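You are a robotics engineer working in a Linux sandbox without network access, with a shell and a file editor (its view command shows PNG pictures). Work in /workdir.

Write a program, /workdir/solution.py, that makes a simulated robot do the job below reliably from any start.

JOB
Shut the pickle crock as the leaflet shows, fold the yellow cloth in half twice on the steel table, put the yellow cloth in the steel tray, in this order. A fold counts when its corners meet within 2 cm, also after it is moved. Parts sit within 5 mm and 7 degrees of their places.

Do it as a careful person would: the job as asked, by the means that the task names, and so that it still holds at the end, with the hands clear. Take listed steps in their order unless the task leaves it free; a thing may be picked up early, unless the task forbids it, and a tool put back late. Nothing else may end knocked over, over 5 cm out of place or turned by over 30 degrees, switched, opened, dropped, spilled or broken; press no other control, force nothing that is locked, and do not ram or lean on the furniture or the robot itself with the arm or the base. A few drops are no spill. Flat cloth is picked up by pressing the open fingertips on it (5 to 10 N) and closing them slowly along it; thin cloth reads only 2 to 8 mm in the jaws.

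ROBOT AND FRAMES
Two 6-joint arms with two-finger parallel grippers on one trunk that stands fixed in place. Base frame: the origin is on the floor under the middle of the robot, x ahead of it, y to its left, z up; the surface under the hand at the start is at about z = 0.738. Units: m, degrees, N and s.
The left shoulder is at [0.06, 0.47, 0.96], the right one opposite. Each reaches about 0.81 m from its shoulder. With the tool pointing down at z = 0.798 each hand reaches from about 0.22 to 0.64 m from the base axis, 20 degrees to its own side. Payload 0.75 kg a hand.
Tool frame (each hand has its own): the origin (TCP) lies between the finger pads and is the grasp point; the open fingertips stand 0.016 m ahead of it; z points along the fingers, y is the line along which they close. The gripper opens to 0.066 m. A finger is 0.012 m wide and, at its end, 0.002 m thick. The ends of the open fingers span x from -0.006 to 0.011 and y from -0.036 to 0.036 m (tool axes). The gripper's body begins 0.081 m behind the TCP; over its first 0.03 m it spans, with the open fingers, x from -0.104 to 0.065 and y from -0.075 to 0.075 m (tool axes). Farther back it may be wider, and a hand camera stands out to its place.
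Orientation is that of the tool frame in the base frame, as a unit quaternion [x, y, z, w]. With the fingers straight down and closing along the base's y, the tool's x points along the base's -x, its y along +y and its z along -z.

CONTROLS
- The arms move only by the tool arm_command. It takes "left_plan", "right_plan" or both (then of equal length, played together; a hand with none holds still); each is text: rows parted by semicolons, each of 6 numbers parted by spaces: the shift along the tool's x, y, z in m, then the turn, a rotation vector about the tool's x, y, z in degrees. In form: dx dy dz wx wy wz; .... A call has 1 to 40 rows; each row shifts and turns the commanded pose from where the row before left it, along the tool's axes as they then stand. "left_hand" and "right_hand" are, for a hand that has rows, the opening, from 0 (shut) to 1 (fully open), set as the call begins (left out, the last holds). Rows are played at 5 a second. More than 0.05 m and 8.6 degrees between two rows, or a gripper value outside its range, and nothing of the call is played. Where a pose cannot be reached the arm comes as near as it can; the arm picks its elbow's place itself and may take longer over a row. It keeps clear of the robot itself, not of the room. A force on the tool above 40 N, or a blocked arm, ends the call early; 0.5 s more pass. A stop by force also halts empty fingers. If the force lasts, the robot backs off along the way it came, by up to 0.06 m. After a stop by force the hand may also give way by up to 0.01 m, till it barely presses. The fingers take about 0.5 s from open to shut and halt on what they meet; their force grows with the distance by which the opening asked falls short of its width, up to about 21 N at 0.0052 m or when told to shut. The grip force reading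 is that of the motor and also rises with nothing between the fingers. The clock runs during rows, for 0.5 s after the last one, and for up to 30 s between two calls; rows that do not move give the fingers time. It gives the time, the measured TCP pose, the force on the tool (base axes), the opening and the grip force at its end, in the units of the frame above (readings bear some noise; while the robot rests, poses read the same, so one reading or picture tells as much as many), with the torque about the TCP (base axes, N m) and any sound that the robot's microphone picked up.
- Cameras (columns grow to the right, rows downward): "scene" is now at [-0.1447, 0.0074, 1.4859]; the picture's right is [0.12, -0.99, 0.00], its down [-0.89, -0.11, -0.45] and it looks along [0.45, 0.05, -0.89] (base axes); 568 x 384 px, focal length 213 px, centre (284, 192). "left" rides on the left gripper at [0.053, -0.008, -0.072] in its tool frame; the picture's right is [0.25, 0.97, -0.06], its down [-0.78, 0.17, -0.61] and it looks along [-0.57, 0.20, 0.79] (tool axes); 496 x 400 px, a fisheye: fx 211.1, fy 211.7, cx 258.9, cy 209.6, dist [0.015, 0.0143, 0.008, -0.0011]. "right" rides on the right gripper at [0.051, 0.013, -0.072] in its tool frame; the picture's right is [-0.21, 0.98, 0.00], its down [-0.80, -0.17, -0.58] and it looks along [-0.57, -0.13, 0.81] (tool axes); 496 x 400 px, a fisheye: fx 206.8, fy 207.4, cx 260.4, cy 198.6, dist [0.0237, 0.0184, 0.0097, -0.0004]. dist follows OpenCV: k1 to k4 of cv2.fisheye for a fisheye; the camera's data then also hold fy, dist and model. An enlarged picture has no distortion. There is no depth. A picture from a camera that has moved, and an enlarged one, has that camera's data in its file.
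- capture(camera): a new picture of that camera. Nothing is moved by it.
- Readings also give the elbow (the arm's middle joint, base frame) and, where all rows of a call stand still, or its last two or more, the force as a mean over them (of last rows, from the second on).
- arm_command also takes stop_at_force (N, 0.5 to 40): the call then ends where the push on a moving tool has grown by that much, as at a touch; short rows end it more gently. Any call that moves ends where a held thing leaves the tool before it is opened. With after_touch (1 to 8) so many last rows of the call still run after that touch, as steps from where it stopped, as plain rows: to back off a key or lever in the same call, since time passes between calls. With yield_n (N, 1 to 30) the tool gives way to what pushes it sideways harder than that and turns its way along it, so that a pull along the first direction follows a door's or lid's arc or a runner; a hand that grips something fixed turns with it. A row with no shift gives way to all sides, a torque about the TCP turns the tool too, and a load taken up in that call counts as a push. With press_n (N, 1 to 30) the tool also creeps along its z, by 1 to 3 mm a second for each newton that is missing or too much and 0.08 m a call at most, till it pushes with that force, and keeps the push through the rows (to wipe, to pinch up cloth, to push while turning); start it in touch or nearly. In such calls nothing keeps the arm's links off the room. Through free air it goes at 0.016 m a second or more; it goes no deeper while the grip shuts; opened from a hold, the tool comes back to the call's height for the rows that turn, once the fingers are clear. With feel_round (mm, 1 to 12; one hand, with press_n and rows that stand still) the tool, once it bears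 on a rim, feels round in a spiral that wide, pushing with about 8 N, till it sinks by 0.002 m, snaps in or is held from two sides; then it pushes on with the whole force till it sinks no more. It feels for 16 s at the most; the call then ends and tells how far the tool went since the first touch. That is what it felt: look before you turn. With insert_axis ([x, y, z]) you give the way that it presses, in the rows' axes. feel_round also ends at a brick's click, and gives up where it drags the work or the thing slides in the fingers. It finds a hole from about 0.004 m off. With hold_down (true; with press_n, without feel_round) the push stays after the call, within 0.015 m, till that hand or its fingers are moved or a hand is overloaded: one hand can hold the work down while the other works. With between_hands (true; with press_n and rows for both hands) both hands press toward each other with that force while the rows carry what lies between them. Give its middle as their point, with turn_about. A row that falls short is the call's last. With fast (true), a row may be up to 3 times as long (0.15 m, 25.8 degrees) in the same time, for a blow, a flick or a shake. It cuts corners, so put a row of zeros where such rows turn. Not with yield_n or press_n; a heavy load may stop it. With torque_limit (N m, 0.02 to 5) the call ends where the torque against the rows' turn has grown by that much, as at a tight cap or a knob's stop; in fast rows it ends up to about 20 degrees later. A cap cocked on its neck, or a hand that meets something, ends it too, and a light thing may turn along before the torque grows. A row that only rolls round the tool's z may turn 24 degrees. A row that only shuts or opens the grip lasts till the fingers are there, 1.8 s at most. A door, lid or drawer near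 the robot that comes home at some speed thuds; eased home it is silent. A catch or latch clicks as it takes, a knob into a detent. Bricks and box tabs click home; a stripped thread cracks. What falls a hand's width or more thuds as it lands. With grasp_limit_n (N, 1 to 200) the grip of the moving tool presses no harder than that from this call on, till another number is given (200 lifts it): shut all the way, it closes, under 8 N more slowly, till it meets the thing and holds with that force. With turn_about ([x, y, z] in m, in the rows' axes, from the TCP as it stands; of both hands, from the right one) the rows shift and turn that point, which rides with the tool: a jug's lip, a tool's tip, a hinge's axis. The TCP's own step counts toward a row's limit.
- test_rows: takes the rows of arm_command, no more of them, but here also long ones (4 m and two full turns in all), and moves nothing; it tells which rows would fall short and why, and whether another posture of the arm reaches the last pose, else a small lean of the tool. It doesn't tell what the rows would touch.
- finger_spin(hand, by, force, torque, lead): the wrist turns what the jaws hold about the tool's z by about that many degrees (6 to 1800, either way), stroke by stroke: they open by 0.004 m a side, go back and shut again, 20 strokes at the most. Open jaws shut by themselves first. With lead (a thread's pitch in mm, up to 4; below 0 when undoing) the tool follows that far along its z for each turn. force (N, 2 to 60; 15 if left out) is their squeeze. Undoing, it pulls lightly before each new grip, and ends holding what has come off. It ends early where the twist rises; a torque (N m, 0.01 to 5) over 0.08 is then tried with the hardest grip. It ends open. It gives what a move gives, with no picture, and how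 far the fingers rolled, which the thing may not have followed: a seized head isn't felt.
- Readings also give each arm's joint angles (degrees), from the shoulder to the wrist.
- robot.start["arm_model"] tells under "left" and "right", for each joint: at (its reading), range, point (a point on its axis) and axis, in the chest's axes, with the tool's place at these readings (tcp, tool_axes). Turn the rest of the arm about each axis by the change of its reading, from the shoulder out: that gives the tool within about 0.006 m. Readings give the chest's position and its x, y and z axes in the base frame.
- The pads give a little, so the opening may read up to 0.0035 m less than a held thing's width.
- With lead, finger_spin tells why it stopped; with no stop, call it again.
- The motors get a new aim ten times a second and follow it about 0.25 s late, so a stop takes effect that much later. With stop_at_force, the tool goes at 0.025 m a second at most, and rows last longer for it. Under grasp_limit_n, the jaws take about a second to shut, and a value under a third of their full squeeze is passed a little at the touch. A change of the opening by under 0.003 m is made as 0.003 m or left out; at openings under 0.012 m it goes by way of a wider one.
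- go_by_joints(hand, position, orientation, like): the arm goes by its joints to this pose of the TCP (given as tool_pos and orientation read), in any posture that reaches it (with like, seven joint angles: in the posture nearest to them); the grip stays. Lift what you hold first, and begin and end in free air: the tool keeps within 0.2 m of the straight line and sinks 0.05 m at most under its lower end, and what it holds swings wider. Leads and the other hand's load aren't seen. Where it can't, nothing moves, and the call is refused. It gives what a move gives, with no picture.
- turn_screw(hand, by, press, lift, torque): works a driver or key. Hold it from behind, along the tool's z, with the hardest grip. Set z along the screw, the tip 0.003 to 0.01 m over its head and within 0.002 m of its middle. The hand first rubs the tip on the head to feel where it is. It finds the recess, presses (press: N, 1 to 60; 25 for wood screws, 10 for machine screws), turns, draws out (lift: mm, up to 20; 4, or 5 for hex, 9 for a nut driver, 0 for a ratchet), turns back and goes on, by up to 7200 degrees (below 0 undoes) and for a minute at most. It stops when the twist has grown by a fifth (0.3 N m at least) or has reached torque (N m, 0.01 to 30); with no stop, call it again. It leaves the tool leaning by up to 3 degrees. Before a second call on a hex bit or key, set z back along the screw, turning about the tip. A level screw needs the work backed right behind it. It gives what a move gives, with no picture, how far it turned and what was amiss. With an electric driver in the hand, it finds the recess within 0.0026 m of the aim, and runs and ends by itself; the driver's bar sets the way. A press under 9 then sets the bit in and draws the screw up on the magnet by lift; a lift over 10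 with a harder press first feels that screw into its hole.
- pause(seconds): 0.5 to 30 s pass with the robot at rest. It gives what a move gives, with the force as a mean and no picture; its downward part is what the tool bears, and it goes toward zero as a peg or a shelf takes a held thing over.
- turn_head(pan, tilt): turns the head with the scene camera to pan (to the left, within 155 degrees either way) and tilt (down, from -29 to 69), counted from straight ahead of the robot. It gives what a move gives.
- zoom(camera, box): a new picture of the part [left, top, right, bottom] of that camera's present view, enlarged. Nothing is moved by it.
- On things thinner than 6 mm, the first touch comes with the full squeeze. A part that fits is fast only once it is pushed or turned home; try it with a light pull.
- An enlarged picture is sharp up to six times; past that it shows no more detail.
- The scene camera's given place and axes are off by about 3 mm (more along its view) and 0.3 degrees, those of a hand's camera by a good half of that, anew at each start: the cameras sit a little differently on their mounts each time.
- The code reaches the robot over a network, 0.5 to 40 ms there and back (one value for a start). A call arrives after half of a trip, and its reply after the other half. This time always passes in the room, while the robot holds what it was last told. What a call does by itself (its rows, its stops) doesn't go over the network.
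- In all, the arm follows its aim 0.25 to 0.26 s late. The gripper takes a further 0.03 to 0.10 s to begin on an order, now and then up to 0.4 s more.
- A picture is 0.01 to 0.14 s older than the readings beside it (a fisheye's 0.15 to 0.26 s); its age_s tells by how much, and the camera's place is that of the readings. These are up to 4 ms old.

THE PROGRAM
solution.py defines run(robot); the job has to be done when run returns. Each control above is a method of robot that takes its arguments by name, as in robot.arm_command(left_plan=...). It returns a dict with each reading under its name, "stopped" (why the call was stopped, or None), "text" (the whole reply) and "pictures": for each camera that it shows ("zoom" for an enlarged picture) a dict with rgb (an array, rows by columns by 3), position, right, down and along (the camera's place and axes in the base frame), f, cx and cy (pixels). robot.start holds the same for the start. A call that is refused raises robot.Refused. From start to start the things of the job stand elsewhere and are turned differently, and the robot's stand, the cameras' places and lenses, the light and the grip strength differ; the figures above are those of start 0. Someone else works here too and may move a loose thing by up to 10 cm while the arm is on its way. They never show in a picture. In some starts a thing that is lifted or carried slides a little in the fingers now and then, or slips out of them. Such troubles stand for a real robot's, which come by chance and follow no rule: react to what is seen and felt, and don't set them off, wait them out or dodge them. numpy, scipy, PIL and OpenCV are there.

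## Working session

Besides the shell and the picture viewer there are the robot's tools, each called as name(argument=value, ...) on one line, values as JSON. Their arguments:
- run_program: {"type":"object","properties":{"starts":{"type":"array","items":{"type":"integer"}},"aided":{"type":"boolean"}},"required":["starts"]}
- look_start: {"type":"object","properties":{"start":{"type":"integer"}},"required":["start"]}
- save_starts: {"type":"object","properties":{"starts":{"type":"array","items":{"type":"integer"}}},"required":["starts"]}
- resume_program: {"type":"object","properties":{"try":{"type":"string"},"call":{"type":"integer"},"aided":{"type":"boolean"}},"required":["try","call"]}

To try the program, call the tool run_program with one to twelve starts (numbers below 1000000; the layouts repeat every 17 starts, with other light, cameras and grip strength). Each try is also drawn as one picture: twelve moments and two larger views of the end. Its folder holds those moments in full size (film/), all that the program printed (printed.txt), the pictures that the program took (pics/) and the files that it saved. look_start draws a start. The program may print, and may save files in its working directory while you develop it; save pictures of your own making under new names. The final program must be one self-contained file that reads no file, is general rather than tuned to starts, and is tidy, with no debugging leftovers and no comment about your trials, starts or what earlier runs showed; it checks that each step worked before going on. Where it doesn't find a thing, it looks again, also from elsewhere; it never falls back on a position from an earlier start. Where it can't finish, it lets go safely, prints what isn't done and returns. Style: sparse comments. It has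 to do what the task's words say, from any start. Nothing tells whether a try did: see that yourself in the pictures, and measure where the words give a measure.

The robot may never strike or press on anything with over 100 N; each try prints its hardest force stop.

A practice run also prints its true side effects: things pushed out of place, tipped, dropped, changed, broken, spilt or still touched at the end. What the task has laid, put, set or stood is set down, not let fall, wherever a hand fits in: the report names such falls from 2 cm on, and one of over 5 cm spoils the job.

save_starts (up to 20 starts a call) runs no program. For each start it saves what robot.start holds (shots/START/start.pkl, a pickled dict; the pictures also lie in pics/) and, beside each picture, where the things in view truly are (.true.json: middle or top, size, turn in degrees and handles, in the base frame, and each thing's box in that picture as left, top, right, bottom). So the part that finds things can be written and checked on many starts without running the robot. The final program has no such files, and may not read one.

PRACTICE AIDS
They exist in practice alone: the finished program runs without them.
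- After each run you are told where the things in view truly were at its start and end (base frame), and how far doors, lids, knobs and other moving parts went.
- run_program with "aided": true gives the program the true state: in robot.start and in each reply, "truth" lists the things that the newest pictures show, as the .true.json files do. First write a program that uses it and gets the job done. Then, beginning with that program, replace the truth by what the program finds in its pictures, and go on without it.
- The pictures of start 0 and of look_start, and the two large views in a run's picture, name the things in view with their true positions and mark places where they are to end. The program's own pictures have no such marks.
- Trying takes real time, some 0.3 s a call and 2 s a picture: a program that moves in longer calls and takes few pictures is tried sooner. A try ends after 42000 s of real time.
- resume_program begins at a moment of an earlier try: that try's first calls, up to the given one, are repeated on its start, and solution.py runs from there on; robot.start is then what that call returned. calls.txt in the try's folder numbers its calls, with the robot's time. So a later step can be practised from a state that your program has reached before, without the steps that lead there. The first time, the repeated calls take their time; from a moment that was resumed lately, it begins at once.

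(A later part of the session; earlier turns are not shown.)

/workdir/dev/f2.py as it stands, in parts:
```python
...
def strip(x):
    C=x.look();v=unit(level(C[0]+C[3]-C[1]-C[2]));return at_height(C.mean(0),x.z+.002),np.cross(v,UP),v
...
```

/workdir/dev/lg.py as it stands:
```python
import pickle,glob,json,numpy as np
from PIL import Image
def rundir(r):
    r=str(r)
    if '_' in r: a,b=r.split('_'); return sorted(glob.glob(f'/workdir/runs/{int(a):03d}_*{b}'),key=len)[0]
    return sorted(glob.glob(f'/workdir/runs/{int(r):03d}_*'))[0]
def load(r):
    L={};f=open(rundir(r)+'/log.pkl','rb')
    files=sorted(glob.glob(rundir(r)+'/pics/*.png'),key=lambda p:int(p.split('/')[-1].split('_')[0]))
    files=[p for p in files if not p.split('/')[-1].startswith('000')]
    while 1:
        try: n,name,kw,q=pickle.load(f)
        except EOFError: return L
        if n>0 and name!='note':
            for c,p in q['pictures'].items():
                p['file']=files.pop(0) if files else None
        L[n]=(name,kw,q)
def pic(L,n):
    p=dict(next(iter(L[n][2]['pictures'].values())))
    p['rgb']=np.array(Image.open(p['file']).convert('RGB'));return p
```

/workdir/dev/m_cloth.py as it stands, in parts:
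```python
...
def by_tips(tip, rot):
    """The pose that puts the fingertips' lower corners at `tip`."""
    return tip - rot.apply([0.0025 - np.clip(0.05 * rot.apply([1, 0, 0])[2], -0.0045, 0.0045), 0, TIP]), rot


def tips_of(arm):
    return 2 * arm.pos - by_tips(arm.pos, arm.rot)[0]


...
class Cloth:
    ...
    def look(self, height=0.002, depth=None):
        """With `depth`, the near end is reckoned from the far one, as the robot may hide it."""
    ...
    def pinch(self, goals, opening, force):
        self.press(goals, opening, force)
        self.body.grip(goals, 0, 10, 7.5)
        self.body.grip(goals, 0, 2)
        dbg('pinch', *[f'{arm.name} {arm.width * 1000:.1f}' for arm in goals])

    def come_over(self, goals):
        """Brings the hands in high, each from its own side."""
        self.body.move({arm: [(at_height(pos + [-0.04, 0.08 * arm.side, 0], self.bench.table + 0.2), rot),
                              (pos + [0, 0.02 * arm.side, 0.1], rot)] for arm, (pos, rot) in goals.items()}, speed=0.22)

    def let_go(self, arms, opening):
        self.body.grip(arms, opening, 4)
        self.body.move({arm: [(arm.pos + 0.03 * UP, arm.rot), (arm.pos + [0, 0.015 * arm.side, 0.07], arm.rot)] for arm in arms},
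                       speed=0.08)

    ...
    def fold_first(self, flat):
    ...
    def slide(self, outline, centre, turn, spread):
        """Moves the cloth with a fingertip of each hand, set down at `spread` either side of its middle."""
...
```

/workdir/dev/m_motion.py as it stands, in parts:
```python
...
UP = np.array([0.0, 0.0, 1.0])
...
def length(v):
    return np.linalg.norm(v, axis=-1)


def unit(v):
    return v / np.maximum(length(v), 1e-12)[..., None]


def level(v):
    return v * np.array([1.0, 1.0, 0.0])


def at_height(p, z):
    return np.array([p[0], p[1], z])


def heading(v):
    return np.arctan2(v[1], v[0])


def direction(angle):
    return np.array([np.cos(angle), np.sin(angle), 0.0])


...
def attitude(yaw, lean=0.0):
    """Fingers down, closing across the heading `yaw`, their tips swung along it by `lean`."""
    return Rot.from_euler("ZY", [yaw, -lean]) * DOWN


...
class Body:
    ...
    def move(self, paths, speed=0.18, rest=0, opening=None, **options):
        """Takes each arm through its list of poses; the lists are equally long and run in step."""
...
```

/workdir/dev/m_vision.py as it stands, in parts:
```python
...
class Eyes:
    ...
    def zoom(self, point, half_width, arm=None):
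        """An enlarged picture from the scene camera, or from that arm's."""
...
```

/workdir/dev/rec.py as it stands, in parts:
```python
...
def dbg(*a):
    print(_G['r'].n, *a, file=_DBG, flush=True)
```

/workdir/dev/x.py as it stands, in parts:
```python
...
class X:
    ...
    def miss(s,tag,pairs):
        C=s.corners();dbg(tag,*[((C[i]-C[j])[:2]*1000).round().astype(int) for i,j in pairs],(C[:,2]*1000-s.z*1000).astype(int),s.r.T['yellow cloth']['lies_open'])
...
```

```bash
cd /workdir/dev; cat m_cloth.py; cat t28.py; cat x.py; cat mk; cat dd; cat rec.py ids.py
```

```text
# ---------------------------------------------------------------- the cloth

ONE_LAYER, TWO_LAYERS = (0.0012, 0.0105), (0.0025, 0.0065)
FULL_LEAN = np.radians(29)


def by_tips(tip, rot):
    """The pose that puts the fingertips' lower corners at `tip`."""
    return tip - rot.apply([0.0025 - np.clip(0.05 * rot.apply([1, 0, 0])[2], -0.0045, 0.0045), 0, TIP]), rot


def tips_of(arm):
    return 2 * arm.pos - by_tips(arm.pos, arm.rot)[0]


def least_lean(arm, tips, yaw):
    for lean in np.linspace(0, FULL_LEAN + 0.05, 11):
        if all(arm.reaches(*by_tips(tip, attitude(yaw, lean)), 0.02) for tip in tips):
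            break
    return attitude(yaw, lean)


class Outline:
    """The cloth from above. Its corners run near right, far right, far left, near left."""

    def __init__(self, corners, share=1.0):
        self.corners, self.share, self.centre = corners, share, corners.mean(0)
        along, across = [-0.5, 0.5, 0.5, -0.5] @ corners, [-0.5, -0.5, 0.5, 0.5] @ corners
        self.size = np.array([length(along), length(across)])
        self.yaw = heading(along + np.cross(across, UP))
        self.ahead, self.aside = direction(self.yaw), direction(self.yaw + np.pi / 2)

    def side(self, arm):
        return self.corners[[3, 2] if arm.side > 0 else [0, 1]]


class Cloth:
    def __init__(self, bench):
        self.bench, self.body, self.eyes = bench, bench.body, bench.eyes

    def trace(self, view, corners, reaches=(10, 6, 3)):
        def shifted(x):
            return corners + np.c_[x.reshape(4, 2), np.zeros(4)]

        x, share = fit_edges([view], lambda x, _: [(*polygon_edge(shifted(x)), "yellow")], np.zeros(8), [0.01] * 8, reaches)
        return Outline(shifted(x), share)

    def look(self, height=0.002, depth=None):
        """With `depth`, the near end is reckoned from the far one, as the robot may hide it."""
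        self.bench.park()
        view = self.eyes.zoom(self.bench.cloth_rim(self.eyes.zoom(WORK_AREA, 0.68)).mean(0), 0.32)
        rim = self.bench.cloth_rim(view, height)
        yaw = wrap(np.radians(cv2.minAreaRect(rim[:, :2].astype(np.float32))[2]), np.pi / 2)
        axes = Rot.from_euler("z", yaw).as_matrix()
        low, high = np.percentile(rim @ axes, [3, 97], axis=0)
        if depth:
            low[0] = min(low[0], high[0] - depth)
        outline = self.trace(view, box_corners(axes @ (low + high) / 2, yaw, high - low))
        if depth:
            far = outline.corners[[1, 1, 2, 2]]
            outline = Outline(far + depth * unit(outline.corners - far), outline.share)
        outline.rim = rim
        dbg('look', outline.centre[:2] * 1000, outline.size * 1000, round(np.degrees(outline.yaw), 1), round(outline.share, 2))
        return outline

    def press(self, goals, opening, force):
        """Sets the fingertips down and rolls each hand until both of them bear alike."""
        self.body.move({arm: [(pos + 0.05 * UP, rot)] for arm, (pos, rot) in goals.items()}, opening=opening)
        self.body.settle({arm: (pos + 0.016 * UP, rot) for arm, (pos, rot) in goals.items()}, 0.0025, 3)
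        free, bearing = {arm: min(arm.push, 3) for arm in goals}, set()
        for _ in range(12):
            rows = {}
            for arm, (pos, rot) in goals.items():
                push, gap, tilt = arm.push - free[arm], arm.pos[2] - pos[2], (rot * arm.rot.inv()).as_rotvec()
                if push > 5 and gap > 0.012 or length(tilt) > 0.15:
                    raise Setback("something is in the hand's way")
                step = max(gap, 0.004) * UP if push < 1 else (force - push) / 1100 * (UP + 0.7 * direction(arm.bearing(pos)))
                if arm in bearing or push > force - 1 and length(tilt[:2]) < 0.012:
                    bearing.add(arm)
                    axis = unit(np.cross(rot.apply([0, 1, 0]), UP))
                    if abs(arm.torque @ axis) < 0.1 or opening < 0.01:
                        continue
                    step, tilt = 0, 0.014 * (arm.torque @ axis) * axis
                rows[arm] = [(arm.aim[0] - step * k, Rot.from_rotvec(tilt * k) * arm.aim[1]) for k in (0.3, 0.7, 1, 1, 1)]
            if not rows:
                return
            self.body.send(rows)

    def pinch(self, goals, opening, force):
        self.press(goals, opening, force)
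        self.body.grip(goals, 0, 10, 7.5)
        self.body.grip(goals, 0, 2)
        dbg('pinch', *[f'{arm.name} {arm.width * 1000:.1f}' for arm in goals])

    def come_over(self, goals):
        """Brings the hands in high, each from its own side."""
        self.body.move({arm: [(at_height(pos + [-0.04, 0.08 * arm.side, 0], self.bench.table + 0.2), rot),
                              (pos + [0, 0.02 * arm.side, 0.1], rot)] for arm, (pos, rot) in goals.items()}, speed=0.22)

    def let_go(self, arms, opening):
        self.body.grip(arms, opening, 4)
        self.body.move({arm: [(arm.pos + 0.03 * UP, arm.rot), (arm.pos + [0, 0.015 * arm.side, 0.07], arm.rot)] for arm in arms},
                       speed=0.08)

    def lopsided(self, outline, intake):
        """By how much the pinched cloth's far half is longer than its near half, at either hand."""
        seen = self.trace(self.eyes.zoom(outline.centre, 0.32), outline.corners + np.outer([1, -1, -1, 1], outline.ahead) * intake / 2,
                          (16, 8, 4))
        return np.array([(seen.side(arm).sum(0) - 2 * tips_of(arm)) @ seen.ahead for arm in self.body.arms]), seen

    def hang_and_lay(self, goals, half, turn, sideways=0.0, slack=0.08, rise=0.0):
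        """Lifts the fold line until both halves hang, then draws them out along the table."""
        middle = np.mean([pos for pos, _ in goals.values()], 0)
        start = max(self.bench.near_edge + 0.005, 0.245) - middle[0]

        def poses(pos, rot, stations):
            return [(middle + spin.apply(pos - middle) + [ahead, share * sideways, height], spin * rot)
                    for share, ahead, height in stations for spin in [Rot.from_euler("z", share * turn)]]

        def follow(*stations, **options):
            self.body.move({arm: poses(*goal, stations) for arm, goal in goals.items()}, **options)

        run = half + slack
        while run > half + 0.03 and not all(arm.reaches(*poses(*goal, [(1, start + run, 0.02)])[0]) for arm, goal in goals.items()):
            run -= 0.005
        follow((0, rise * half, half), (0, rise * half + min(start, 0) / 4, half + 0.05), (1, start, half + 0.05), speed=0.1, rest=4)
        spy('hang', run - half)
        follow((1, start, half + 0.012), (1, start + 0.5 * run, half - 0.018), speed=0.08)
        follow((1, start + run - 0.025, 0.028), (1, start + run, 0.01), speed=0.08, rest=2)

    def fold_first(self, flat):
        opening = 0.042
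        for _ in range(4):
            tips = {arm: flat.side(arm).mean(0) - 0.05 * arm.side * flat.aside - 0.001 * flat.ahead for arm in self.body.arms}
            goals = {arm: by_tips(tip, least_lean(arm, [tip, tip + 0.1 * UP], flat.yaw - arm.side * np.pi / 2))
                     for arm, tip in tips.items()}
            self.come_over(goals)
            self.pinch(goals, opening, 11)
            uneven, seen = self.lopsided(flat, opening)
            spy('pinched', uneven * 1000, seen.size * 1000, round(seen.share, 2))
            if all(ONE_LAYER[0] < arm.width < ONE_LAYER[1] for arm in goals) and max(abs(uneven)) < 0.011:
                self.hang_and_lay(goals, seen.size[0] / 2, -flat.yaw)
                self.let_go(goals, 0.03)
                return
            self.let_go(goals, opening)
            flat = self.look()
        raise Setback("the cloth could not be pinched evenly")

    def slide(self, outline, centre, turn, spread):
        """Moves the cloth with a fingertip of each hand, set down at `spread` either side of its middle."""
        def pose(arm, share):
            spin = Rot.from_euler("z", share * turn)
            tip = outline.centre + share * (centre - outline.centre) + spin.apply(arm.side * spread * (1 + 0.02 * share))
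            lean = Rot.from_rotvec(0.42 * direction(arm.bearing(tip) - np.pi / 2))
            return by_tips(tip, lean * spin * attitude(-0.5 * arm.side - turn / 2))

        goals = {arm: pose(arm, 0) for arm in self.body.arms}
        self.come_over(goals)
        self.press(goals, 0.004, 7)
        shares = np.linspace(0, 1, 13)[1:]
        self.body.drag({arm: [pose(arm, share) for share in shares] for arm in goals})
        dbg('slid', [arm.push for arm in goals])
        self.let_go(goals, 0.004)

    def fold_second(self, strip, opening=0.056, force=14, bias=0.005, again=0):
        middles = {arm: strip.side(arm).mean(0) for arm in self.body.arms}
        aside = unit(middles[self.body.left] - middles[self.body.right])
        yaw = heading(aside) - np.pi / 2
        tips = {arm: strip.centre + 0.058 * arm.side * aside - bias * strip.ahead for arm in self.body.arms}
        goals = {arm: by_tips(tip, attitude(yaw - arm.side * np.pi / 2, FULL_LEAN)) for arm, tip in tips.items()}
        self.come_over(goals)
        self.pinch(goals, opening, force)
        if again:
            self.body.move({arm: [(pos + 0.012 * UP, rot)] for arm, (pos, rot) in goals.items()}, rest=2)
            self.body.grip(goals, again)
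            self.pinch(goals, again, force)
        for arm in goals: self.eyes.zoom(tips_of(arm), 0.05, arm)
        uneven, seen = self.lopsided(strip, opening + again / 2)
        spy('pinched', uneven * 1000, seen.size * 1000, round(seen.share, 2), round(np.degrees(yaw), 1))
        self.hang_and_lay(goals, seen.size[0] / 2, -yaw, -0.5 * strip.centre[1])
        self.let_go(goals, 0.035)

    def spread_out(self, flat, end):
        """Hangs the cloth up by its near (-1) or far (1) edge, so that it falls open, and lays it down again."""
        tips = {arm: flat.side(arm)[max(end, 0)] - 0.03 * end * flat.ahead - 0.025 * arm.side * flat.aside for arm in self.body.arms}
        goals = {arm: by_tips(tip, attitude(flat.yaw - arm.side * np.pi / 2, FULL_LEAN)) for arm, tip in tips.items()}
        self.come_over(goals)
        self.pinch(goals, 0.04, 11)
        if all(arm.width > ONE_LAYER[0] for arm in goals):
            self.hang_and_lay(goals, flat.size[0] - 0.045, -flat.yaw, slack=0.06, rise=-0.4 * end)
        self.let_go(goals, 0.04)

    def drag_into(self, packet, tray, yaw, opening=0.056, force=12, roll=0.08, lift=0.045):
        arm = self.body.right
        tip = at_height(packet.side(arm).mean(0) + (opening / 2 - 0.008) * packet.aside, self.bench.table + 0.004)
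        rot = least_lean(arm, [tip, tip + 0.1 * UP], packet.yaw)
        goals = {arm: by_tips(tip, Rot.from_rotvec(roll * packet.ahead) * rot)}
        self.come_over(goals)
        self.pinch(goals, opening, force)
        self.eyes.zoom(tips_of(arm), 0.06, arm)
        spy('grasp')
        aside = direction(yaw + np.pi / 2)
        end = tray - (packet.size[1] / 2 - opening / 2 - 0.005) * aside
        self.body.move({arm: [by_tips(tip - 0.03 * packet.aside + lift * UP, rot), by_tips(tray + 0.11 * aside + lift * UP, attitude(yaw)),
                              by_tips(tray + 0.04 * aside + lift * UP, attitude(yaw))]}, speed=0.06)
        spy('rim')
        self.body.move({arm: [by_tips(end + 0.015 * UP, attitude(yaw))]}, speed=0.06, rest=2)
        self.let_go(goals, 0.04)
def I(v): return (np.array(v)*1000).round().astype(int)
def turned(x):
    c,B=x.c,x.B;flat=c.look()
    c.fold_first(flat);strip=c.look(.004);x.miss('FOLD1',[(3,0),(2,1)])
    X=max(B.near_edge+.035,.245)+.198;xm=min(X,.44);strip.centre=strip.centre+(xm-X)*strip.aside
    c.slide(strip,np.array([xm,np.clip(.5*flat.centre[1],-.02,.03),strip.centre[2]]),-np.pi/2-.08-strip.yaw,.095*strip.aside-.04*strip.ahead)
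    return c.look(.004,.394)
def main(x):
    c,B,b=x.c,x.B,x.b;turned(x);half=.053;op,gap=.044,.005
    def pose(arm,mid,yaw,roll=0): return by_tips(mid+half*arm.side*direction(yaw+np.pi/2),Rot.from_rotvec(-roll*direction(yaw+np.pi/2))*attitude(yaw+arm.side*np.pi/2,-.46))
    def go(*st,speed=.08,rest=2): b.move({arm:[pose(arm,*q) for q in st] for arm in b.arms},speed=speed,rest=rest)
    def W(): return np.array([a.width for a in b.arms])*1000
    for t in range(3):
        C=x.look();u=unit(level(C[0]+C[3]-C[1]-C[2]));v=np.cross(UP,u);yaw=heading(u);A=np.array([u,v,UP]).T
        mid=at_height((C[1]+C[2])/2-.074*v+(op/2-gap)*u,x.z+.002)
        goals={arm:pose(arm,mid,yaw,.04) for arm in b.arms}
        if t==0: c.come_over(goals)
        c.pinch(goals,op,14)
        for a in b.arms: B.eyes.zoom(tips_of(a),.04,a)
        try: go((mid+.04*UP+.005*u,yaw),speed=.05)
        except Setback: pass
        w=W();D=x.look();dbg('pre',I((C[2]-C[1])@A)[:2],w,'held',I((D[1]-tips_of(b.left))@A),I((D[2]-D[1])@A))
        if w[0]>2.7 and w[1]>1: break
        go((mid+.015*UP,yaw));c.let_go(goals,.04)
    xe=max(B.near_edge+.02,.27);P=lambda a,h,r=0:(np.array([xe+a,0,x.z+h]),0,r);H=.397-op+gap
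    def log(tag): E=x.look();dbg(tag,'T',I(tips_of(b.left)-[xe,0,x.z]),*I(E[[0,3,2,1]]-[xe,0,x.z]),W());return E
    go(P(.1,.2),P(.06,H+.025),P(-.01,H+.025),speed=.1,rest=5);log('hang')
    go(P(-.01,H+.005),P(.035,H-.025),P(.23,H-.22,.4));E=log('down')
    e=(E[0]+E[3])/2;m=np.array([e[0]+op-gap,e[1]-.074,x.z])
    go((m+[.06,0,.07],0,.25),(m+[0,0,.022],0,0));log('over')
    b.grip(goals,.04,4);log('open');go((m+[-.01,0,.06],0,0));c.let_go(goals,.04);log('free');p=c.look(.008);x.miss('FOLD2',[(3,0),(2,0),(1,0)])
    tray=B.find_tray();c.drag_into(p,*tray,.06,14,.07);c.look(.012);C=x.corners()@Rot.from_euler('z',tray[1]).as_matrix();dbg('TRAY',*I(C[[3,2,1]]-C[0]))

import traceback
class X:
    def __init__(s,robot):
        _G['x']=s;s.sid=_sid(robot);s.var=s.sid//17;s.r=_Rec(robot);s.B=Bench(s.r);s.b=s.B.body;s.B.survey();s.z=s.B.table;s.c=Cloth(s.B)
        s.off=s.B.board-s.r.T['crock work board']['centre']-[0,0,.004]
    def corners(s): return np.array(s.r.T['yellow cloth']['own_corners'])+s.off
    def look(s):
        s.B.eyes.zoom(np.array(s.r.T['yellow cloth']['centre'])+[0,0,.02],.3);return s.corners()
    def miss(s,tag,pairs):
        C=s.corners();dbg(tag,*[((C[i]-C[j])[:2]*1000).round().astype(int) for i,j in pairs],(C[:,2]*1000-s.z*1000).astype(int),s.r.T['yellow cloth']['lies_open'])
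def spy(tag,*a):
    x=_G['x'];T=np.mean([tips_of(a) for a in x.b.arms],0)
    if tag=='pinched':
        C=x.corners();u=np.cross(unit(x.b.left.pos-x.b.right.pos),UP);dbg(tag,*a,'true',((C-T)@u*1000).round().astype(int))
    else:
        x.B.eyes.capture('right');C=x.look();dbg(tag,*np.round(a,3),'dx',((C-T)[:,0]*1000).round().astype(int),'z',((C[:,2]-x.z)*1000).round().astype(int),'w',np.array([a.width*1000 for a in x.b.arms]))
def run(robot):
    try: main(X(robot))
    except Exception as e: dbg(" < ".join(f"{f.name}:{f.lineno}" for f in traceback.extract_tb(e.__traceback__)[::-1]),repr(e)[:150])
cd /workdir/dev; cat m_motion.py m_vision.py m_scene.py m_cloth.py rec.py ids.py x.py $@ > ../solution.py; python -m py_compile ../solution.py
r=$(printf %03d $1); shift; for s in "$@"; do echo "== $s"; cat /workdir/runs/${r}_*start$s/dbg.txt | sed 's/np.float64//g' | grep -v "${EX:-calib}"; done

np.set_printoptions(precision=1,suppress=True,linewidth=220)
class _Rec:
    def __init__(s, robot):
        s._r = robot; s.start = robot.start; s.Refused = robot.Refused; s.n = 0; s.T = {}; _G['r'] = s
        s.f = open('log.pkl', 'wb'); s._dump('start', {}, robot.start)
    def _dump(s, name, kw, r):
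        import pickle
        q = dict(r); q['pictures'] = {c: {k: v for k, v in p.items() if k != 'rgb'} for c, p in r.get('pictures', {}).items()}
        pickle.dump((s.n, name, kw, q), s.f); s.f.flush(); s.last = r
        for t in r.get('truth') or []: s.T[t['name']] = t
    def __getattr__(s, name):
        def call(**kw):
            r = getattr(s._r, name)(**kw)
            s.n += 1; s._dump(name, kw, r)
            if r.get('stopped') or 'out of reach' in r.get('text', ''): dbg('STOP', r.get('stopped') or [l for l in r['text'].split('\n') if 'reach' in l])
            return r
        return call
_G = {}
_DBG = open('dbg.txt', 'w')
def dbg(*a):
    print(_G['r'].n, *a, file=_DBG, flush=True)

_IDS={(212.6, 211.1): 0, (218.8, 213.1): 1, (237.4, 204.5): 2, (285.2, 228.5): 3, (249.6, 200.6): 4, (219.1, 212.1): 5, (224.1, 206.2): 6, (217.5, 202.3): 7, (244.3, 221.4): 8, (272.9, 214.4): 9, (219.2, 219.7): 10, (247.1, 206.8): 11, (278.4, 215.3): 12, (256.5, 208.7): 13, (217.7, 211.1): 14, (244.4, 220.4): 15, (248.3, 233.8): 16, (264.7, 213.2): 17, (227.0, 223.7): 18, (229.2, 205.6): 19, (252.0, 224.1): 20, (264.2, 217.3): 21, (227.9, 215.3): 22, (245.1, 217.8): 23, (241.7, 221.4): 24, (274.9, 210.4): 25, (270.2, 208.3): 26, (271.3, 199.4): 27, (233.3, 207.8): 28, (283.9, 198.3): 29, (260.9, 216.6): 30, (252.9, 208.0): 31, (253.6, 218.1): 32, (269.5, 205.1): 33, (258.5, 222.8): 34, (239.4, 196.8): 35, (254.1, 204.1): 36, (258.8, 214.3): 37, (278.2, 209.7): 38, (227.6, 211.6): 39, (257.2, 230.1): 40, (251.5, 202.4): 41, (253.8, 212.3): 42, (245.5, 211.4): 43, (223.5, 227.3): 44, (229.5, 202.7): 45, (286.0, 214.7): 46, (231.6, 202.1): 47, (276.2, 221.0): 48, (274.8, 203.5): 49, (281.8, 215.5): 50, (215.9, 218.7): 51, (263.3, 196.7): 52, (215.1, 212.0): 53, (248.8, 208.9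): 54, (285.0, 220.9): 55, (292.4, 209.7): 56, (286.3, 210.0): 57, (225.2, 212.4): 58, (284.0, 213.8): 59, (275.8, 207.9): 60, (271.1, 210.9): 61, (227.8, 217.7): 62, (236.7, 205.9): 63, (291.7, 206.3): 64, (262.4, 214.6): 65, (221.5, 224.6): 66, (246.9, 194.7): 67, (224.2, 217.0): 68, (240.5, 215.7): 69, (277.2, 224.4): 70, (219.6, 208.2): 71, (216.4, 203.4): 72, (288.1, 209.2): 73, (222.2, 214.9): 74, (230.0, 193.6): 75, (274.0, 215.9): 76}
def _sid(robot):
    p=robot.start["pictures"]; return _IDS.get((p["scene"]["f"],p["left"]["f"]),0)
```

```bash
cd /workdir/dev; cat show.py; EX='calib' ./dd 38 11 3; ls ../runs | tail -12; ls ../runs/038_*start11/pics | head -80 | tr '\n' ' '
```

```text
import sys
from lg import *; from mont import mont
# show.py cols scale run:n,n,n run:n..  (n may be a-b)
F=[]
for a in sys.argv[3:]:
    r,ns=a.split(':');L=load(r)
    for n in ns.split(','):
        lo,hi=(n.split('-')*2)[:2]
        F+=[next(iter(L[k][2]['pictures'].values()))['file'] for k in range(int(lo),int(hi)+1) if k in L and L[k][2]['pictures']]
mont(F,'/workdir/v/a.png',int(sys.argv[1]),float(sys.argv[2]))
== 11
25 look [452.2 -36.5] [298.3 397.2] -3.7 0.85
38 pinch left 4.4 right 4.0
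39 pinched [-3.5  9.2] [267.3 389.5] 0.54 true [-133 -126  132  125]
42 hang 0.08 dx [ 9 -7  5 12] z [43 46 45 44] w [2. 2.]
49 look [410.3 -36.5] [153.4 395.9] -0.1 0.97
49 FOLD1 [5 4] [3 1] [1 7 1 1] 0.51
58 slid [(6.81), (7.86)]
63 look [482.  -19.6] [394.  150.8] 0.5 0.92
77 pinch left 4.4 right 5.2
81 pre [ 1 -3] [4.2 5. ] held [-6 19  6] [-3 -1 -8]
83 hang T [ -7  53 374] [-6 65 12] [-11  60   5] [-15  71 370] [-12  72 379] [4.2 5. ]
85 down T [222  53 133] [-3 69  1] [-16  61   2] [216  70 127] [215  71 136] [4.  4.8]
87 over T [36 45 25] [-2 71  1] [-15  63   2] [32 64 19] [33 65 29] [4.  4.8]
89 open T [35 45 25] [-2 70  1] [-15  63   2] [ 0 65  8] [17 66 33] [40.  39.8]
93 free T [ 21  62 113] [-2 70  1] [-15  63   2] [ 1 65  7] [-2 67  8] [40.  39.8]
96 look [366.4  -2.8] [204.4 148.9] 2.1 1.0
96 FOLD2 [-13  -7] [ 3 -5] [ 0 -3] [1 8 7 2] 0.26
112 pinch right 4.6
115 grasp dx [-66 -66 -63 -78] z [1 8 7 3] w [40.   4.6]
118 rim dx [ 5  6  7 -9] z [ 4 20 19 14] w [40.  4.]
124 look [ 452.1 -349.2] [204. 147.] -13.7 0.78
124 TRAY [-14  -7   1] [ 0 -3  6] [-1  0  9]
== 3
25 look [517.6  45.8] [299.3 395.8] 5.8 0.85
41 pinch left 2.4 right 2.8
42 pinched [ -9.9 -13.8] [252.6 383.3] 0.64 true [-130 -129  114  114]
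47 look [513.4  45.1] [286.9 393.1] 4.7 0.82
64 pinch left 2.1 right 2.1
65 pinched [5.1 4.3] [245.5 383.4] 0.52 true [-117 -116  122  110]
68 hang 0.08 dx [-4  0 10  6] z [48 38 36 44] w [2.1 2.1]
75 look [431.6  53.1] [146.2 392.8] -0.8 0.81
75 FOLD1 [ 6 -6] [ 6 -2] [2 5 0 0] 0.49
85 slid [(8.57), (5.81)]
90 look [503.3  37.8] [393.8 148.7] 12.8 0.58
109 pinch left 8.8 right 0.0
112 STOP stopped in row 6 (right hand): the held thing left the tool; the commanded pose is now the measured one
113 pre [-2 -9] [8.8 0. ] held [-8 17 18] [-15  -2 -37]
135 pinch left 3.2 right 3.8
139 pre [ 1 -7] [3.2 3.5] held [-6 14 -4] [ 2 -1  5]
141 hang T [ -8  53 379] [-13  51   9] [-14  50   9] [-10  64 379] [-12  64 374] [2.8 3.5]
143 down T [224  52 136] [ 2 46  0] [-17  29   0] [220  65 136] [220  65 130] [2.8 3.5]
145 over T [37 17 27] [ 1 46  0] [-18  29   0] [33 29 27] [31 29 22] [2.8 3.5]
147 open T [36 17 27] [ 1 46  0] [-18  29   0] [ 3 22 17] [17 27 29] [39.9 40.6]
151 free T [ 21  34 115] [ 1 46  0] [-18  29   0] [ 2 24 15] [ 6 30 17] [39.9 40.6]
154 look [395.4 -20.2] [205.3 147.7] 5.2 0.88
154 FOLD2 [-19 -17] [  1 -22] [  5 -16] [ 0 17 15  0] 0.26
175 pinch right 5.3
178 grasp dx [-51 -47 -51 -71] z [ 0 16 14  0] w [39.9  5.3]
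181 rim dx [  5   9   9 -11] z [ 0 16 16  0] w [39.9  4.6]
187 look [ 532.3 -251.7] [205.2 157. ] 11.5 0.7
187 TRAY [-22 -25  -1] [ -7 -25   7] [ -6 -24   9]
037_start11
037_start12
037_start15
037_start5
038_start0
038_start10
038_start11
038_start12
038_start14
038_start3
038_start5
038_start6
000_left.json 000_left.png 000_right.json 000_right.png 000_scene.json 000_scene.png 005_scene.json 005_scene.png 006_zoom.json 006_zoom.png 007_zoom.json 007_zoom.png 008_zoom.json 008_zoom.png 010_left.json 010_left.png 011_right.json 011_right.png 014_left.json 014_left.png 015_right.json 015_right.png 017_left.json 017_left.png 018_right.json 018_right.png 020_left.json 020_left.png 021_right.json 021_right.png 024_left.json 024_left.png 025_right.json 025_right.png 027_zoom.json 027_zoom.png 028_zoom.json 028_zoom.png 046_zoom.json 046_zoom.png 049_right.json 049_right.png 050_zoom.json 050_zoom.png 058_zoom.json 058_zoom.png 059_zoom.json 059_zoom.png 076_zoom.json 076_zoom.png 077_zoom.json 077_zoom.png 078_zoom.json 078_zoom.png 096_zoom.json 096_zoom.png 097_zoom.json 097_zoom.png 099_zoom.json 099_zoom.png 102_zoom.json 102_zoom.png 104_zoom.json 104_zoom.png 107_zoom.json 107_zoom.png 109_zoom.json 109_zoom.png 113_zoom.json 113_zoom.png 116_zoom.json 116_zoom.png 117_zoom.json 117_zoom.png 118_zoom.json 118_zoom.png 119_zoom.json 119_zoom.png 137_zoom.json 137_zoom.png 
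```

```bash
cd /workdir/dev; python show.py 3 0.9 38_start11:78-96
```

```text
(no output)
```

View /workdir/v/a.png

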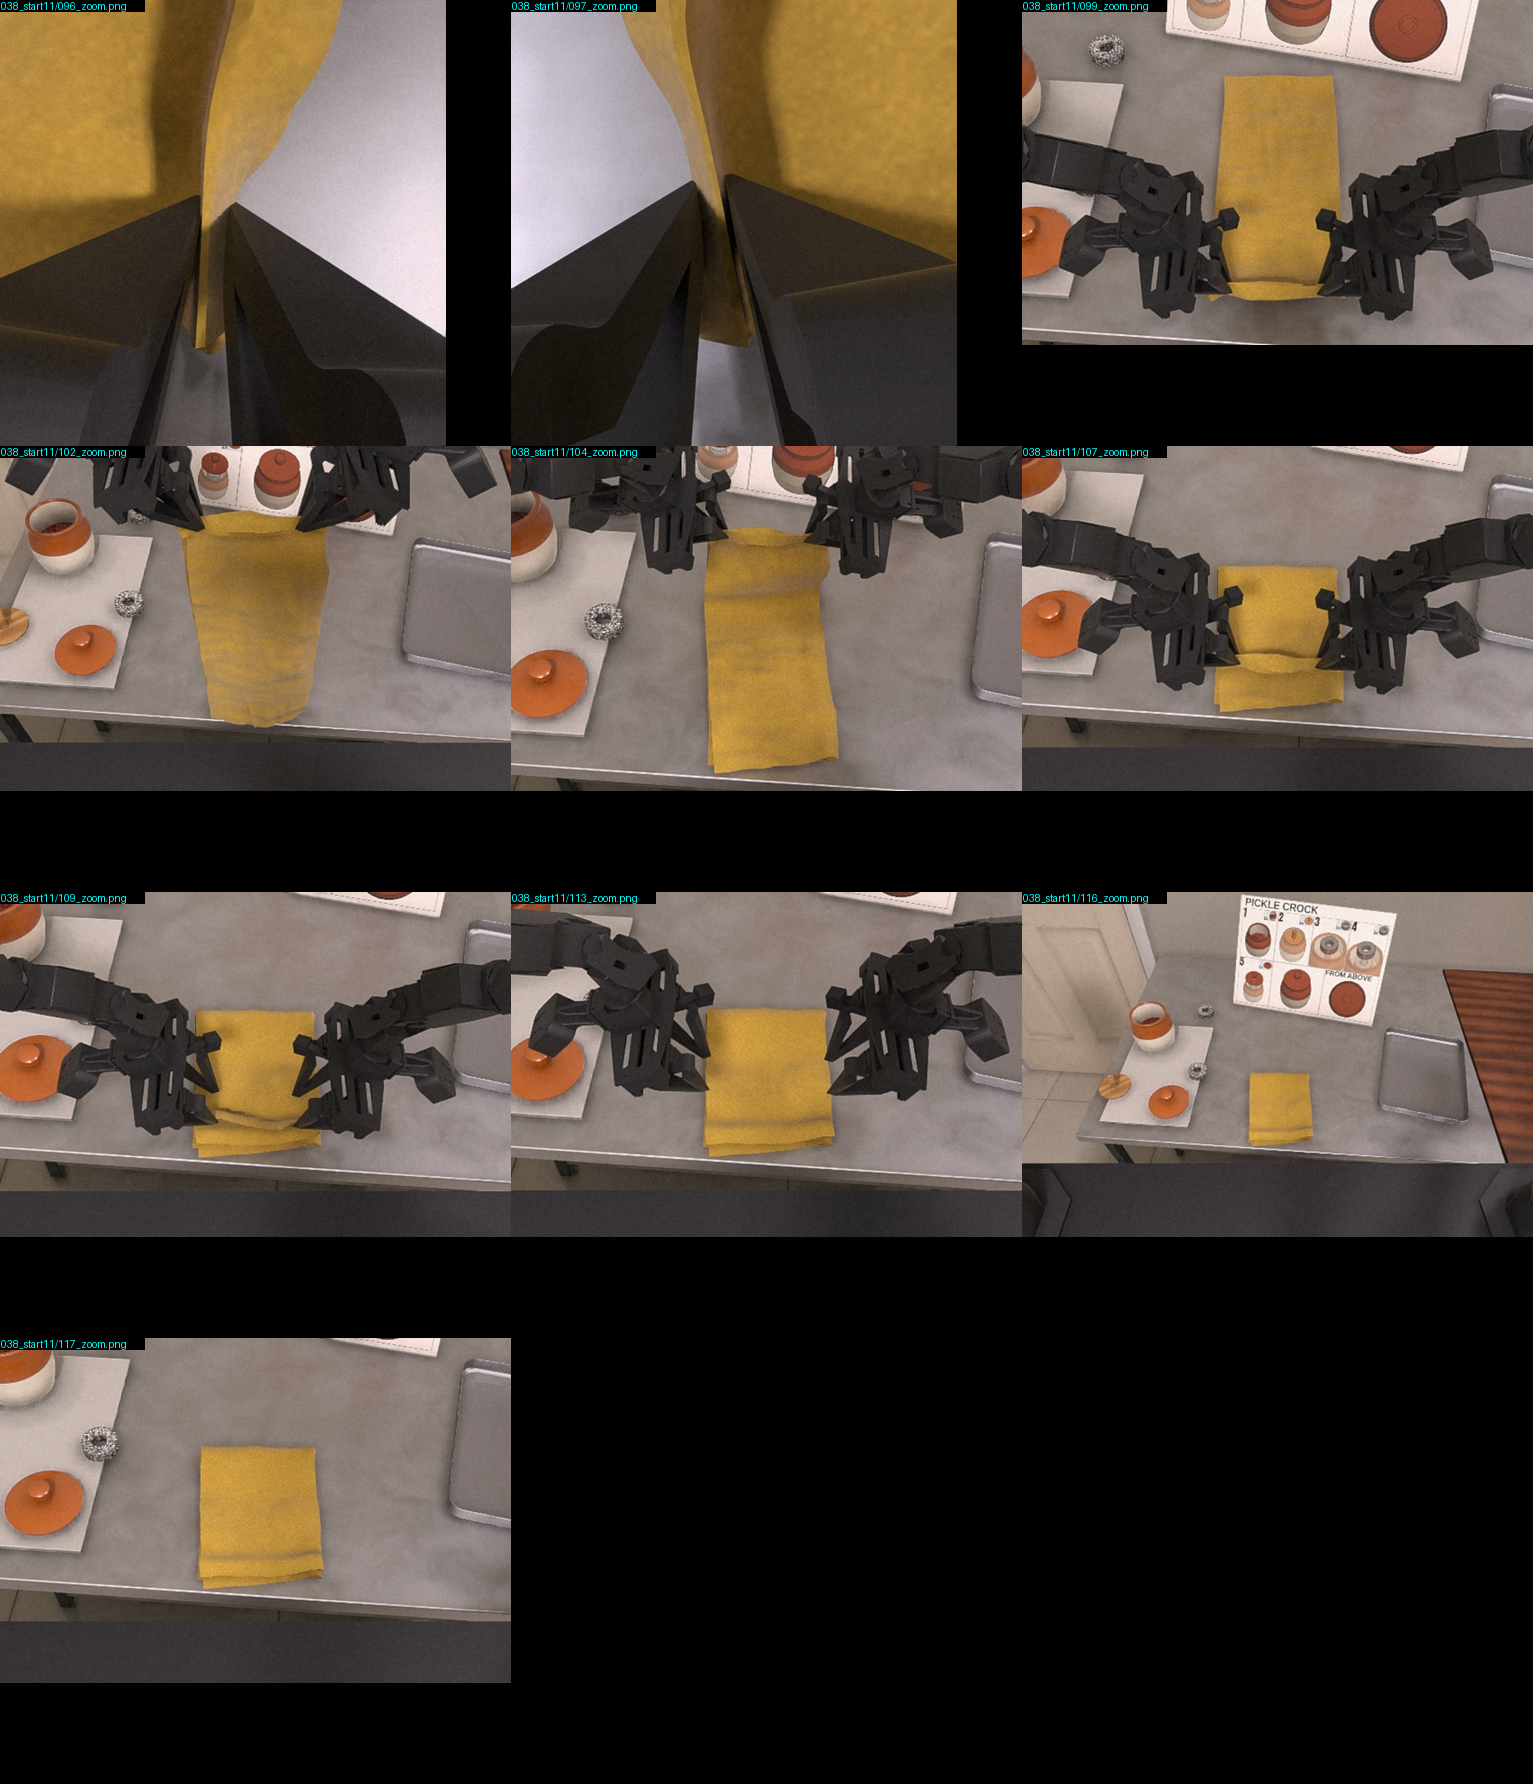

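```bash
cd /workdir/dev; cat t23.py; ls ../runs | grep 031; for s in $(ls ../runs | grep 031 | sed 's/.*start//'); do EX='calib\|look\|pinched\|hang\|slid' ./dd 31 $s; done
```

```text
def I(v): return (np.array(v)*1000).round().astype(int)
def carry(x,strip,op,inside,toe,roll,F=13):
    c,B,b=x.c,x.B,x.b
    mid=strip.corners[[1,2]].mean(0)-(op/2+inside)*strip.ahead
    goals={arm:by_tips(mid+.058*arm.side*strip.aside,attitude(strip.yaw-arm.side*(np.pi/2-toe),FULL_LEAN)) for arm in b.arms}
    def go(*st,speed=.07,rest=2): b.move({arm:[by_tips(np.array([q[0],q[1]+.059*arm.side,x.z+q[2]]),Rot.from_euler('y',-q[3])*attitude(-arm.side*(np.pi/2-toe),FULL_LEAN)) for q in st] for arm in b.arms},speed=speed,rest=rest)
    def log(tag):
        B.eyes.capture('left');B.eyes.zoom(np.array([.42,mid[1],x.z+.05]),.27);C=x.corners();T=tips_of(b.left)
        dbg(tag,'T',I(T-[0,0,x.z]),*[I(C[i]-at_height(T,x.z)) for i in range(4)],np.array([a.width*1000 for a in b.arms]));return C
    c.come_over(goals);c.pinch(goals,op,F);log('pinched');X,Y=mid[:2];X=max(B.near_edge+.025,.31)+.315
    go((mid[0],Y,.03,.1),(X,0,.12,.6),(X-.08,0,.14,roll));C=log('up')
    E=(C[1]+C[2])/2;T=E[0]+op+inside;Y=E[1]-.074
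    go((T+.11,Y,.125,roll),(T+.045,Y,.06,roll));log('mid')
    go((T+.01,Y,.025,roll),(T-.012,Y,.014,roll));log('down')
    b.grip(goals,.025,4);go((T-.04,Y,.05,roll),(T-.04,Y,.09,roll));c.let_go(goals,.025);c.look(.008);x.miss(f'FOLD2 {op} {inside} {toe} {roll}',[(0,2),(1,2),(3,2)])
def main(x):
    c,B,b=x.c,x.B,x.b;flat=c.look()
    P={0:(.044,.002,.15,.45),9:(.044,.002,.15,.3),10:(.036,.002,.15,.45),13:(.04,0,.15,.45),14:(.044,.006,.15,.5),16:(.044,.002,.15,.45)}[x.sid]
    c.fold_first(flat);strip=c.look(.004);x.miss('FOLD1',[(3,0),(2,1)])
    xm=max(.395,B.near_edge+.125);strip.centre=strip.centre+(xm-.365)*strip.aside
    c.slide(strip,np.array([xm,0,strip.centre[2]]),-np.pi/2-.05-strip.yaw,.095*strip.aside-.04*strip.ahead)
    carry(x,c.look(.004,.397),*P)
031_start0
031_start10
031_start13
031_start14
031_start16
031_start9
== 0
38 pinch left 2.2 right 2.2
49 FOLD1 [10  6] [5 2] [2 8 1 1] 0.51
81 pinch left 4.6 right 3.0
86 up T [544  56 127] [ -4  14 128] [-244   -3    8] [-243   -4    1] [  9  -4 124] [4.1 2.7]
87 STOP ["right hand out of reach, approached as far as the arm can: row 13 (row 13: the arm can't take that pose from this posture; short by 0.009 m and 0.0 degrees)"]
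87 n move
    self.send({arm: poses[first:first + 40] for arm, poses in rows.items()}, **options)
    ~~~~~~~~~^^^^^^^^^^^^^^^^^^^^^^^^^^^^^^^^^^^^^^^^^^^^^^^^^^^^^^^^^^^^^^^^^^^^^^^^^^
  File "solution.py", line 170, in send
    raise Setback(reply["stopped"] or "a pose is out of reach")
<run_path>.Setback: a pose is out of reach

== 10
37 pinch left 2.3 right 2.1
48 FOLD1 [6 2] [8 0] [2 8 1 1] 0.51
80 pinch left 1.8 right 7.5
85 up T [545  60 122] [ -9  14 121] [-267   28    8] [-268   21    1] [ 72 -95   3] [1.8 2. ]
88 mid T [363  68  59] [-7 16 58] [-85  20   8] [-86  13   1] [ 117 -121   22] [1.8 2. ]
89 STOP ["left hand out of reach, approached as far as the arm can: row 5 (row 5: the arm would meet the robot's body; short by 0.004 m and 0.0 degrees)"]
89 n move
    self.send({arm: poses[first:first + 40] for arm, poses in rows.items()}, **options)
    ~~~~~~~~~^^^^^^^^^^^^^^^^^^^^^^^^^^^^^^^^^^^^^^^^^^^^^^^^^^^^^^^^^^^^^^^^^^^^^^^^^^
  File "solution.py", line 170, in send
    raise Setback(reply["stopped"] or "a pose is out of reach")
<run_path>.Setback: a pose is out of reach

== 13
38 pinch left 2.4 right 3.1
49 FOLD1 [3 4] [1 1] [2 7 1 1] 0.52
80 pinch left 3.0 right 8.9
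85 up T [544  62 124] [ -7   6 137] [-254   11    7] [-254    8    1] [   7 -116   33] [2.4 4.1]
88 mid T [379  56  64] [-9  7 74] [-88  16   7] [-88  13   1] [  58 -120    6] [2.4 4.1]
91 down T [323  56  16] [-10  10  26] [-40  21   7] [-39  18   1] [  80 -125    7] [2.4 4.2]
98 FOLD2 0.04 0 0.15 0.45 [10 -3] [-1  4] [ 120 -143] [19  5  1  7] 0.26
== 14
40 pinch left 2.2 right 2.0
51 FOLD1 [2 1] [ 3 -1] [2 5 1 1] 0.5
83 pinch left 5.7 right 2.0
88 up T [546  62 127] [  8  16 127] [-239   25    5] [-239   22    1] [  5  12 116] [5.5 1.8]
91 mid T [408  68  65] [ 3 20 60] [-102   19    5] [-102   16    1] [-1 15 51] [5.5 1.8]
94 down T [353  68  18] [ 4 21 14] [-60  15   5] [-60  12   1] [ 4 17 10] [5.5 1.8]
101 FOLD2 0.044 0.006 0.15 0.5 [68  7] [0 3] [69  5] [14  5  1  8] 0.25
== 16
37 pinch left 7.3 right 7.0
56 pinch left 8.9 right 2.3
67 FOLD1 [10  6] [5 3] [2 7 0 0] 0.5
104 pinch left 5.4 right 4.7
109 up T [573  56 124] [ -2  17 126] [-230   23    7] [-229   21    0] [ 11  -2 118] [3.7 1.9]
112 mid T [436  60  58] [ 3 23 60] [-91  21   7] [-91  18   0] [16  4 52] [3.7 1.9]
113 STOP ["left hand out of reach, approached as far as the arm can: row 2 (row 2: the arm can't take that pose from this posture; short by 0.01 m and 0.0 degrees)", "right hand out of reach, approached as far as the arm can: row 2 (row 2: the arm can't take that pose from this posture; short by 0.007 m and 1.0 degrees)"]
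113 n move
    self.send({arm: poses[first:first + 40] for arm, poses in rows.items()}, **options)
    ~~~~~~~~~^^^^^^^^^^^^^^^^^^^^^^^^^^^^^^^^^^^^^^^^^^^^^^^^^^^^^^^^^^^^^^^^^^^^^^^^^^
  File "solution.py", line 170, in send
    raise Setback(reply["stopped"] or "a pose is out of reach")
<run_path>.Setback: a pose is out of reach

== 9
37 pinch left 2.1 right 8.0
48 FOLD1 [6 4] [2 1] [2 7 1 1] 0.52
77 pinch left 6.6 right 2.8
82 up T [546  62 125] [ -1  15 127] [-254   15    7] [-254   14    1] [  3  12 122] [5.9 2.1]
85 mid T [388  61  65] [-2 15 68] [-97  15   7] [-97  14   1] [ 2 13 62] [5.9 2.1]
86 STOP ["right hand out of reach, approached as far as the arm can: row 4 (row 4: the arm can't take that pose from this posture; short by 0.011 m and 0.0 degrees)"]
86 n move
    self.send({arm: poses[first:first + 40] for arm, poses in rows.items()}, **options)
    ~~~~~~~~~^^^^^^^^^^^^^^^^^^^^^^^^^^^^^^^^^^^^^^^^^^^^^^^^^^^^^^^^^^^^^^^^^^^^^^^^^^
  File "solution.py", line 170, in send
    raise Setback(reply["stopped"] or "a pose is out of reach")
<run_path>.Setback: a pose is out of reach
```

```bash
cd /workdir/dev
cat > t29.py <<'E'
def I(v): return (np.array(v)*1000).round().astype(int)
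def turned(x):
    c,B=x.c,x.B;flat=c.look()
    c.fold_first(flat);strip=c.look(.004);x.miss('FOLD1',[(3,0),(2,1)])
    X=max(B.near_edge+.035,.245)+.198;xm=min(X,.44);strip.centre=strip.centre+(xm-X)*strip.aside
    c.slide(strip,np.array([xm,np.clip(.5*flat.centre[1],-.02,.03),strip.centre[2]]),-np.pi/2-.08-strip.yaw,.095*strip.aside-.04*strip.ahead)
    return c.look(.004,.394)
def main(x):
    c,B,b=x.c,x.B,x.b;turned(x);half=.053;op,gap=.044,.005
    R,back,h={0:(0,1,.012),3:(.45,0,.02),5:(0,0,.012),10:(.45,1,.02),11:(.2,1,.014),12:(.7,0,.025)}[x.sid]
    def pose(arm,mid,yaw,roll=0): return by_tips(mid+half*arm.side*direction(yaw+np.pi/2),Rot.from_rotvec(-roll*direction(yaw+np.pi/2))*attitude(yaw+arm.side*np.pi/2,-.46))
    def go(*st,speed=.08,rest=2,**k): b.move({arm:[pose(arm,*q) for q in st] for arm in b.arms},speed=speed,rest=rest,**k)
    def W(): return np.array([a.width for a in b.arms])*1000
    for t in range(4):
        C=x.look();u=unit(level(C[0]+C[3]-C[1]-C[2]));v=np.cross(UP,u);yaw=heading(u);A=np.array([u,v,UP]).T
        mid=at_height((C[1]+C[2])/2-.074*v+(op/2-gap)*u,x.z+.002)
        goals={arm:pose(arm,mid,yaw,.04) for arm in b.arms}
        if t==0: c.come_over(goals)
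        c.pinch(goals,op,14)
        try: go((mid+.04*UP+.005*u,yaw),speed=.05)
        except Setback: pass
        w=W();D=x.look();dbg('pre',I((C[2]-C[1])@A)[:2],w,'held',I((D[1]-tips_of(b.left))@A),I((D[2]-D[1])@A))
        if w[0]>1 and length(D[2]-D[1])<.015 and 1<w[1]<8: break
        go((mid+.015*UP,yaw));c.let_go(goals,.04)
    def log(tag,hand=False):
        if hand: B.eyes.zoom(tips_of(b.left),.06,b.left)
        E=x.look();dbg(tag,'T',I(tips_of(b.left)-[0,0,x.z]),*I(E[[0,3,2,1]]-[0,0,x.z]),W());return E
    P=lambda a,h,r=0:(np.array([a,0,x.z+h]),0,r)
    xf=max(.52,B.near_edge+.235)
    go(P(xf-.26,.12),P(xf-.255,.19));log('drag')
    go(P(xf-.2,.175));E=log('top')
    e=(E[0]+E[3])/2;m=np.array([e[0]-op+gap,e[1]-.071,x.z])
    go((m+[-.07,0,.09],0,R/2),(m+[0,0,h],0,R));log('over',1)
    for o in (.014,.024,.034,.044): go((m+[-back*o/2,0,h+np.sin(R)*o/4],0,R),opening=o,rest=1)
    log('open',1)
    go((m+[.035,0,h+np.sin(R)*.011+.003],0,R),speed=.04);log('swept',1)
    c.let_go(goals,.044);p=c.look(.008);x.miss('FOLD2',[(3,0),(2,0),(1,0)])
E
./mk t29.py
```

```text
(no output)
```

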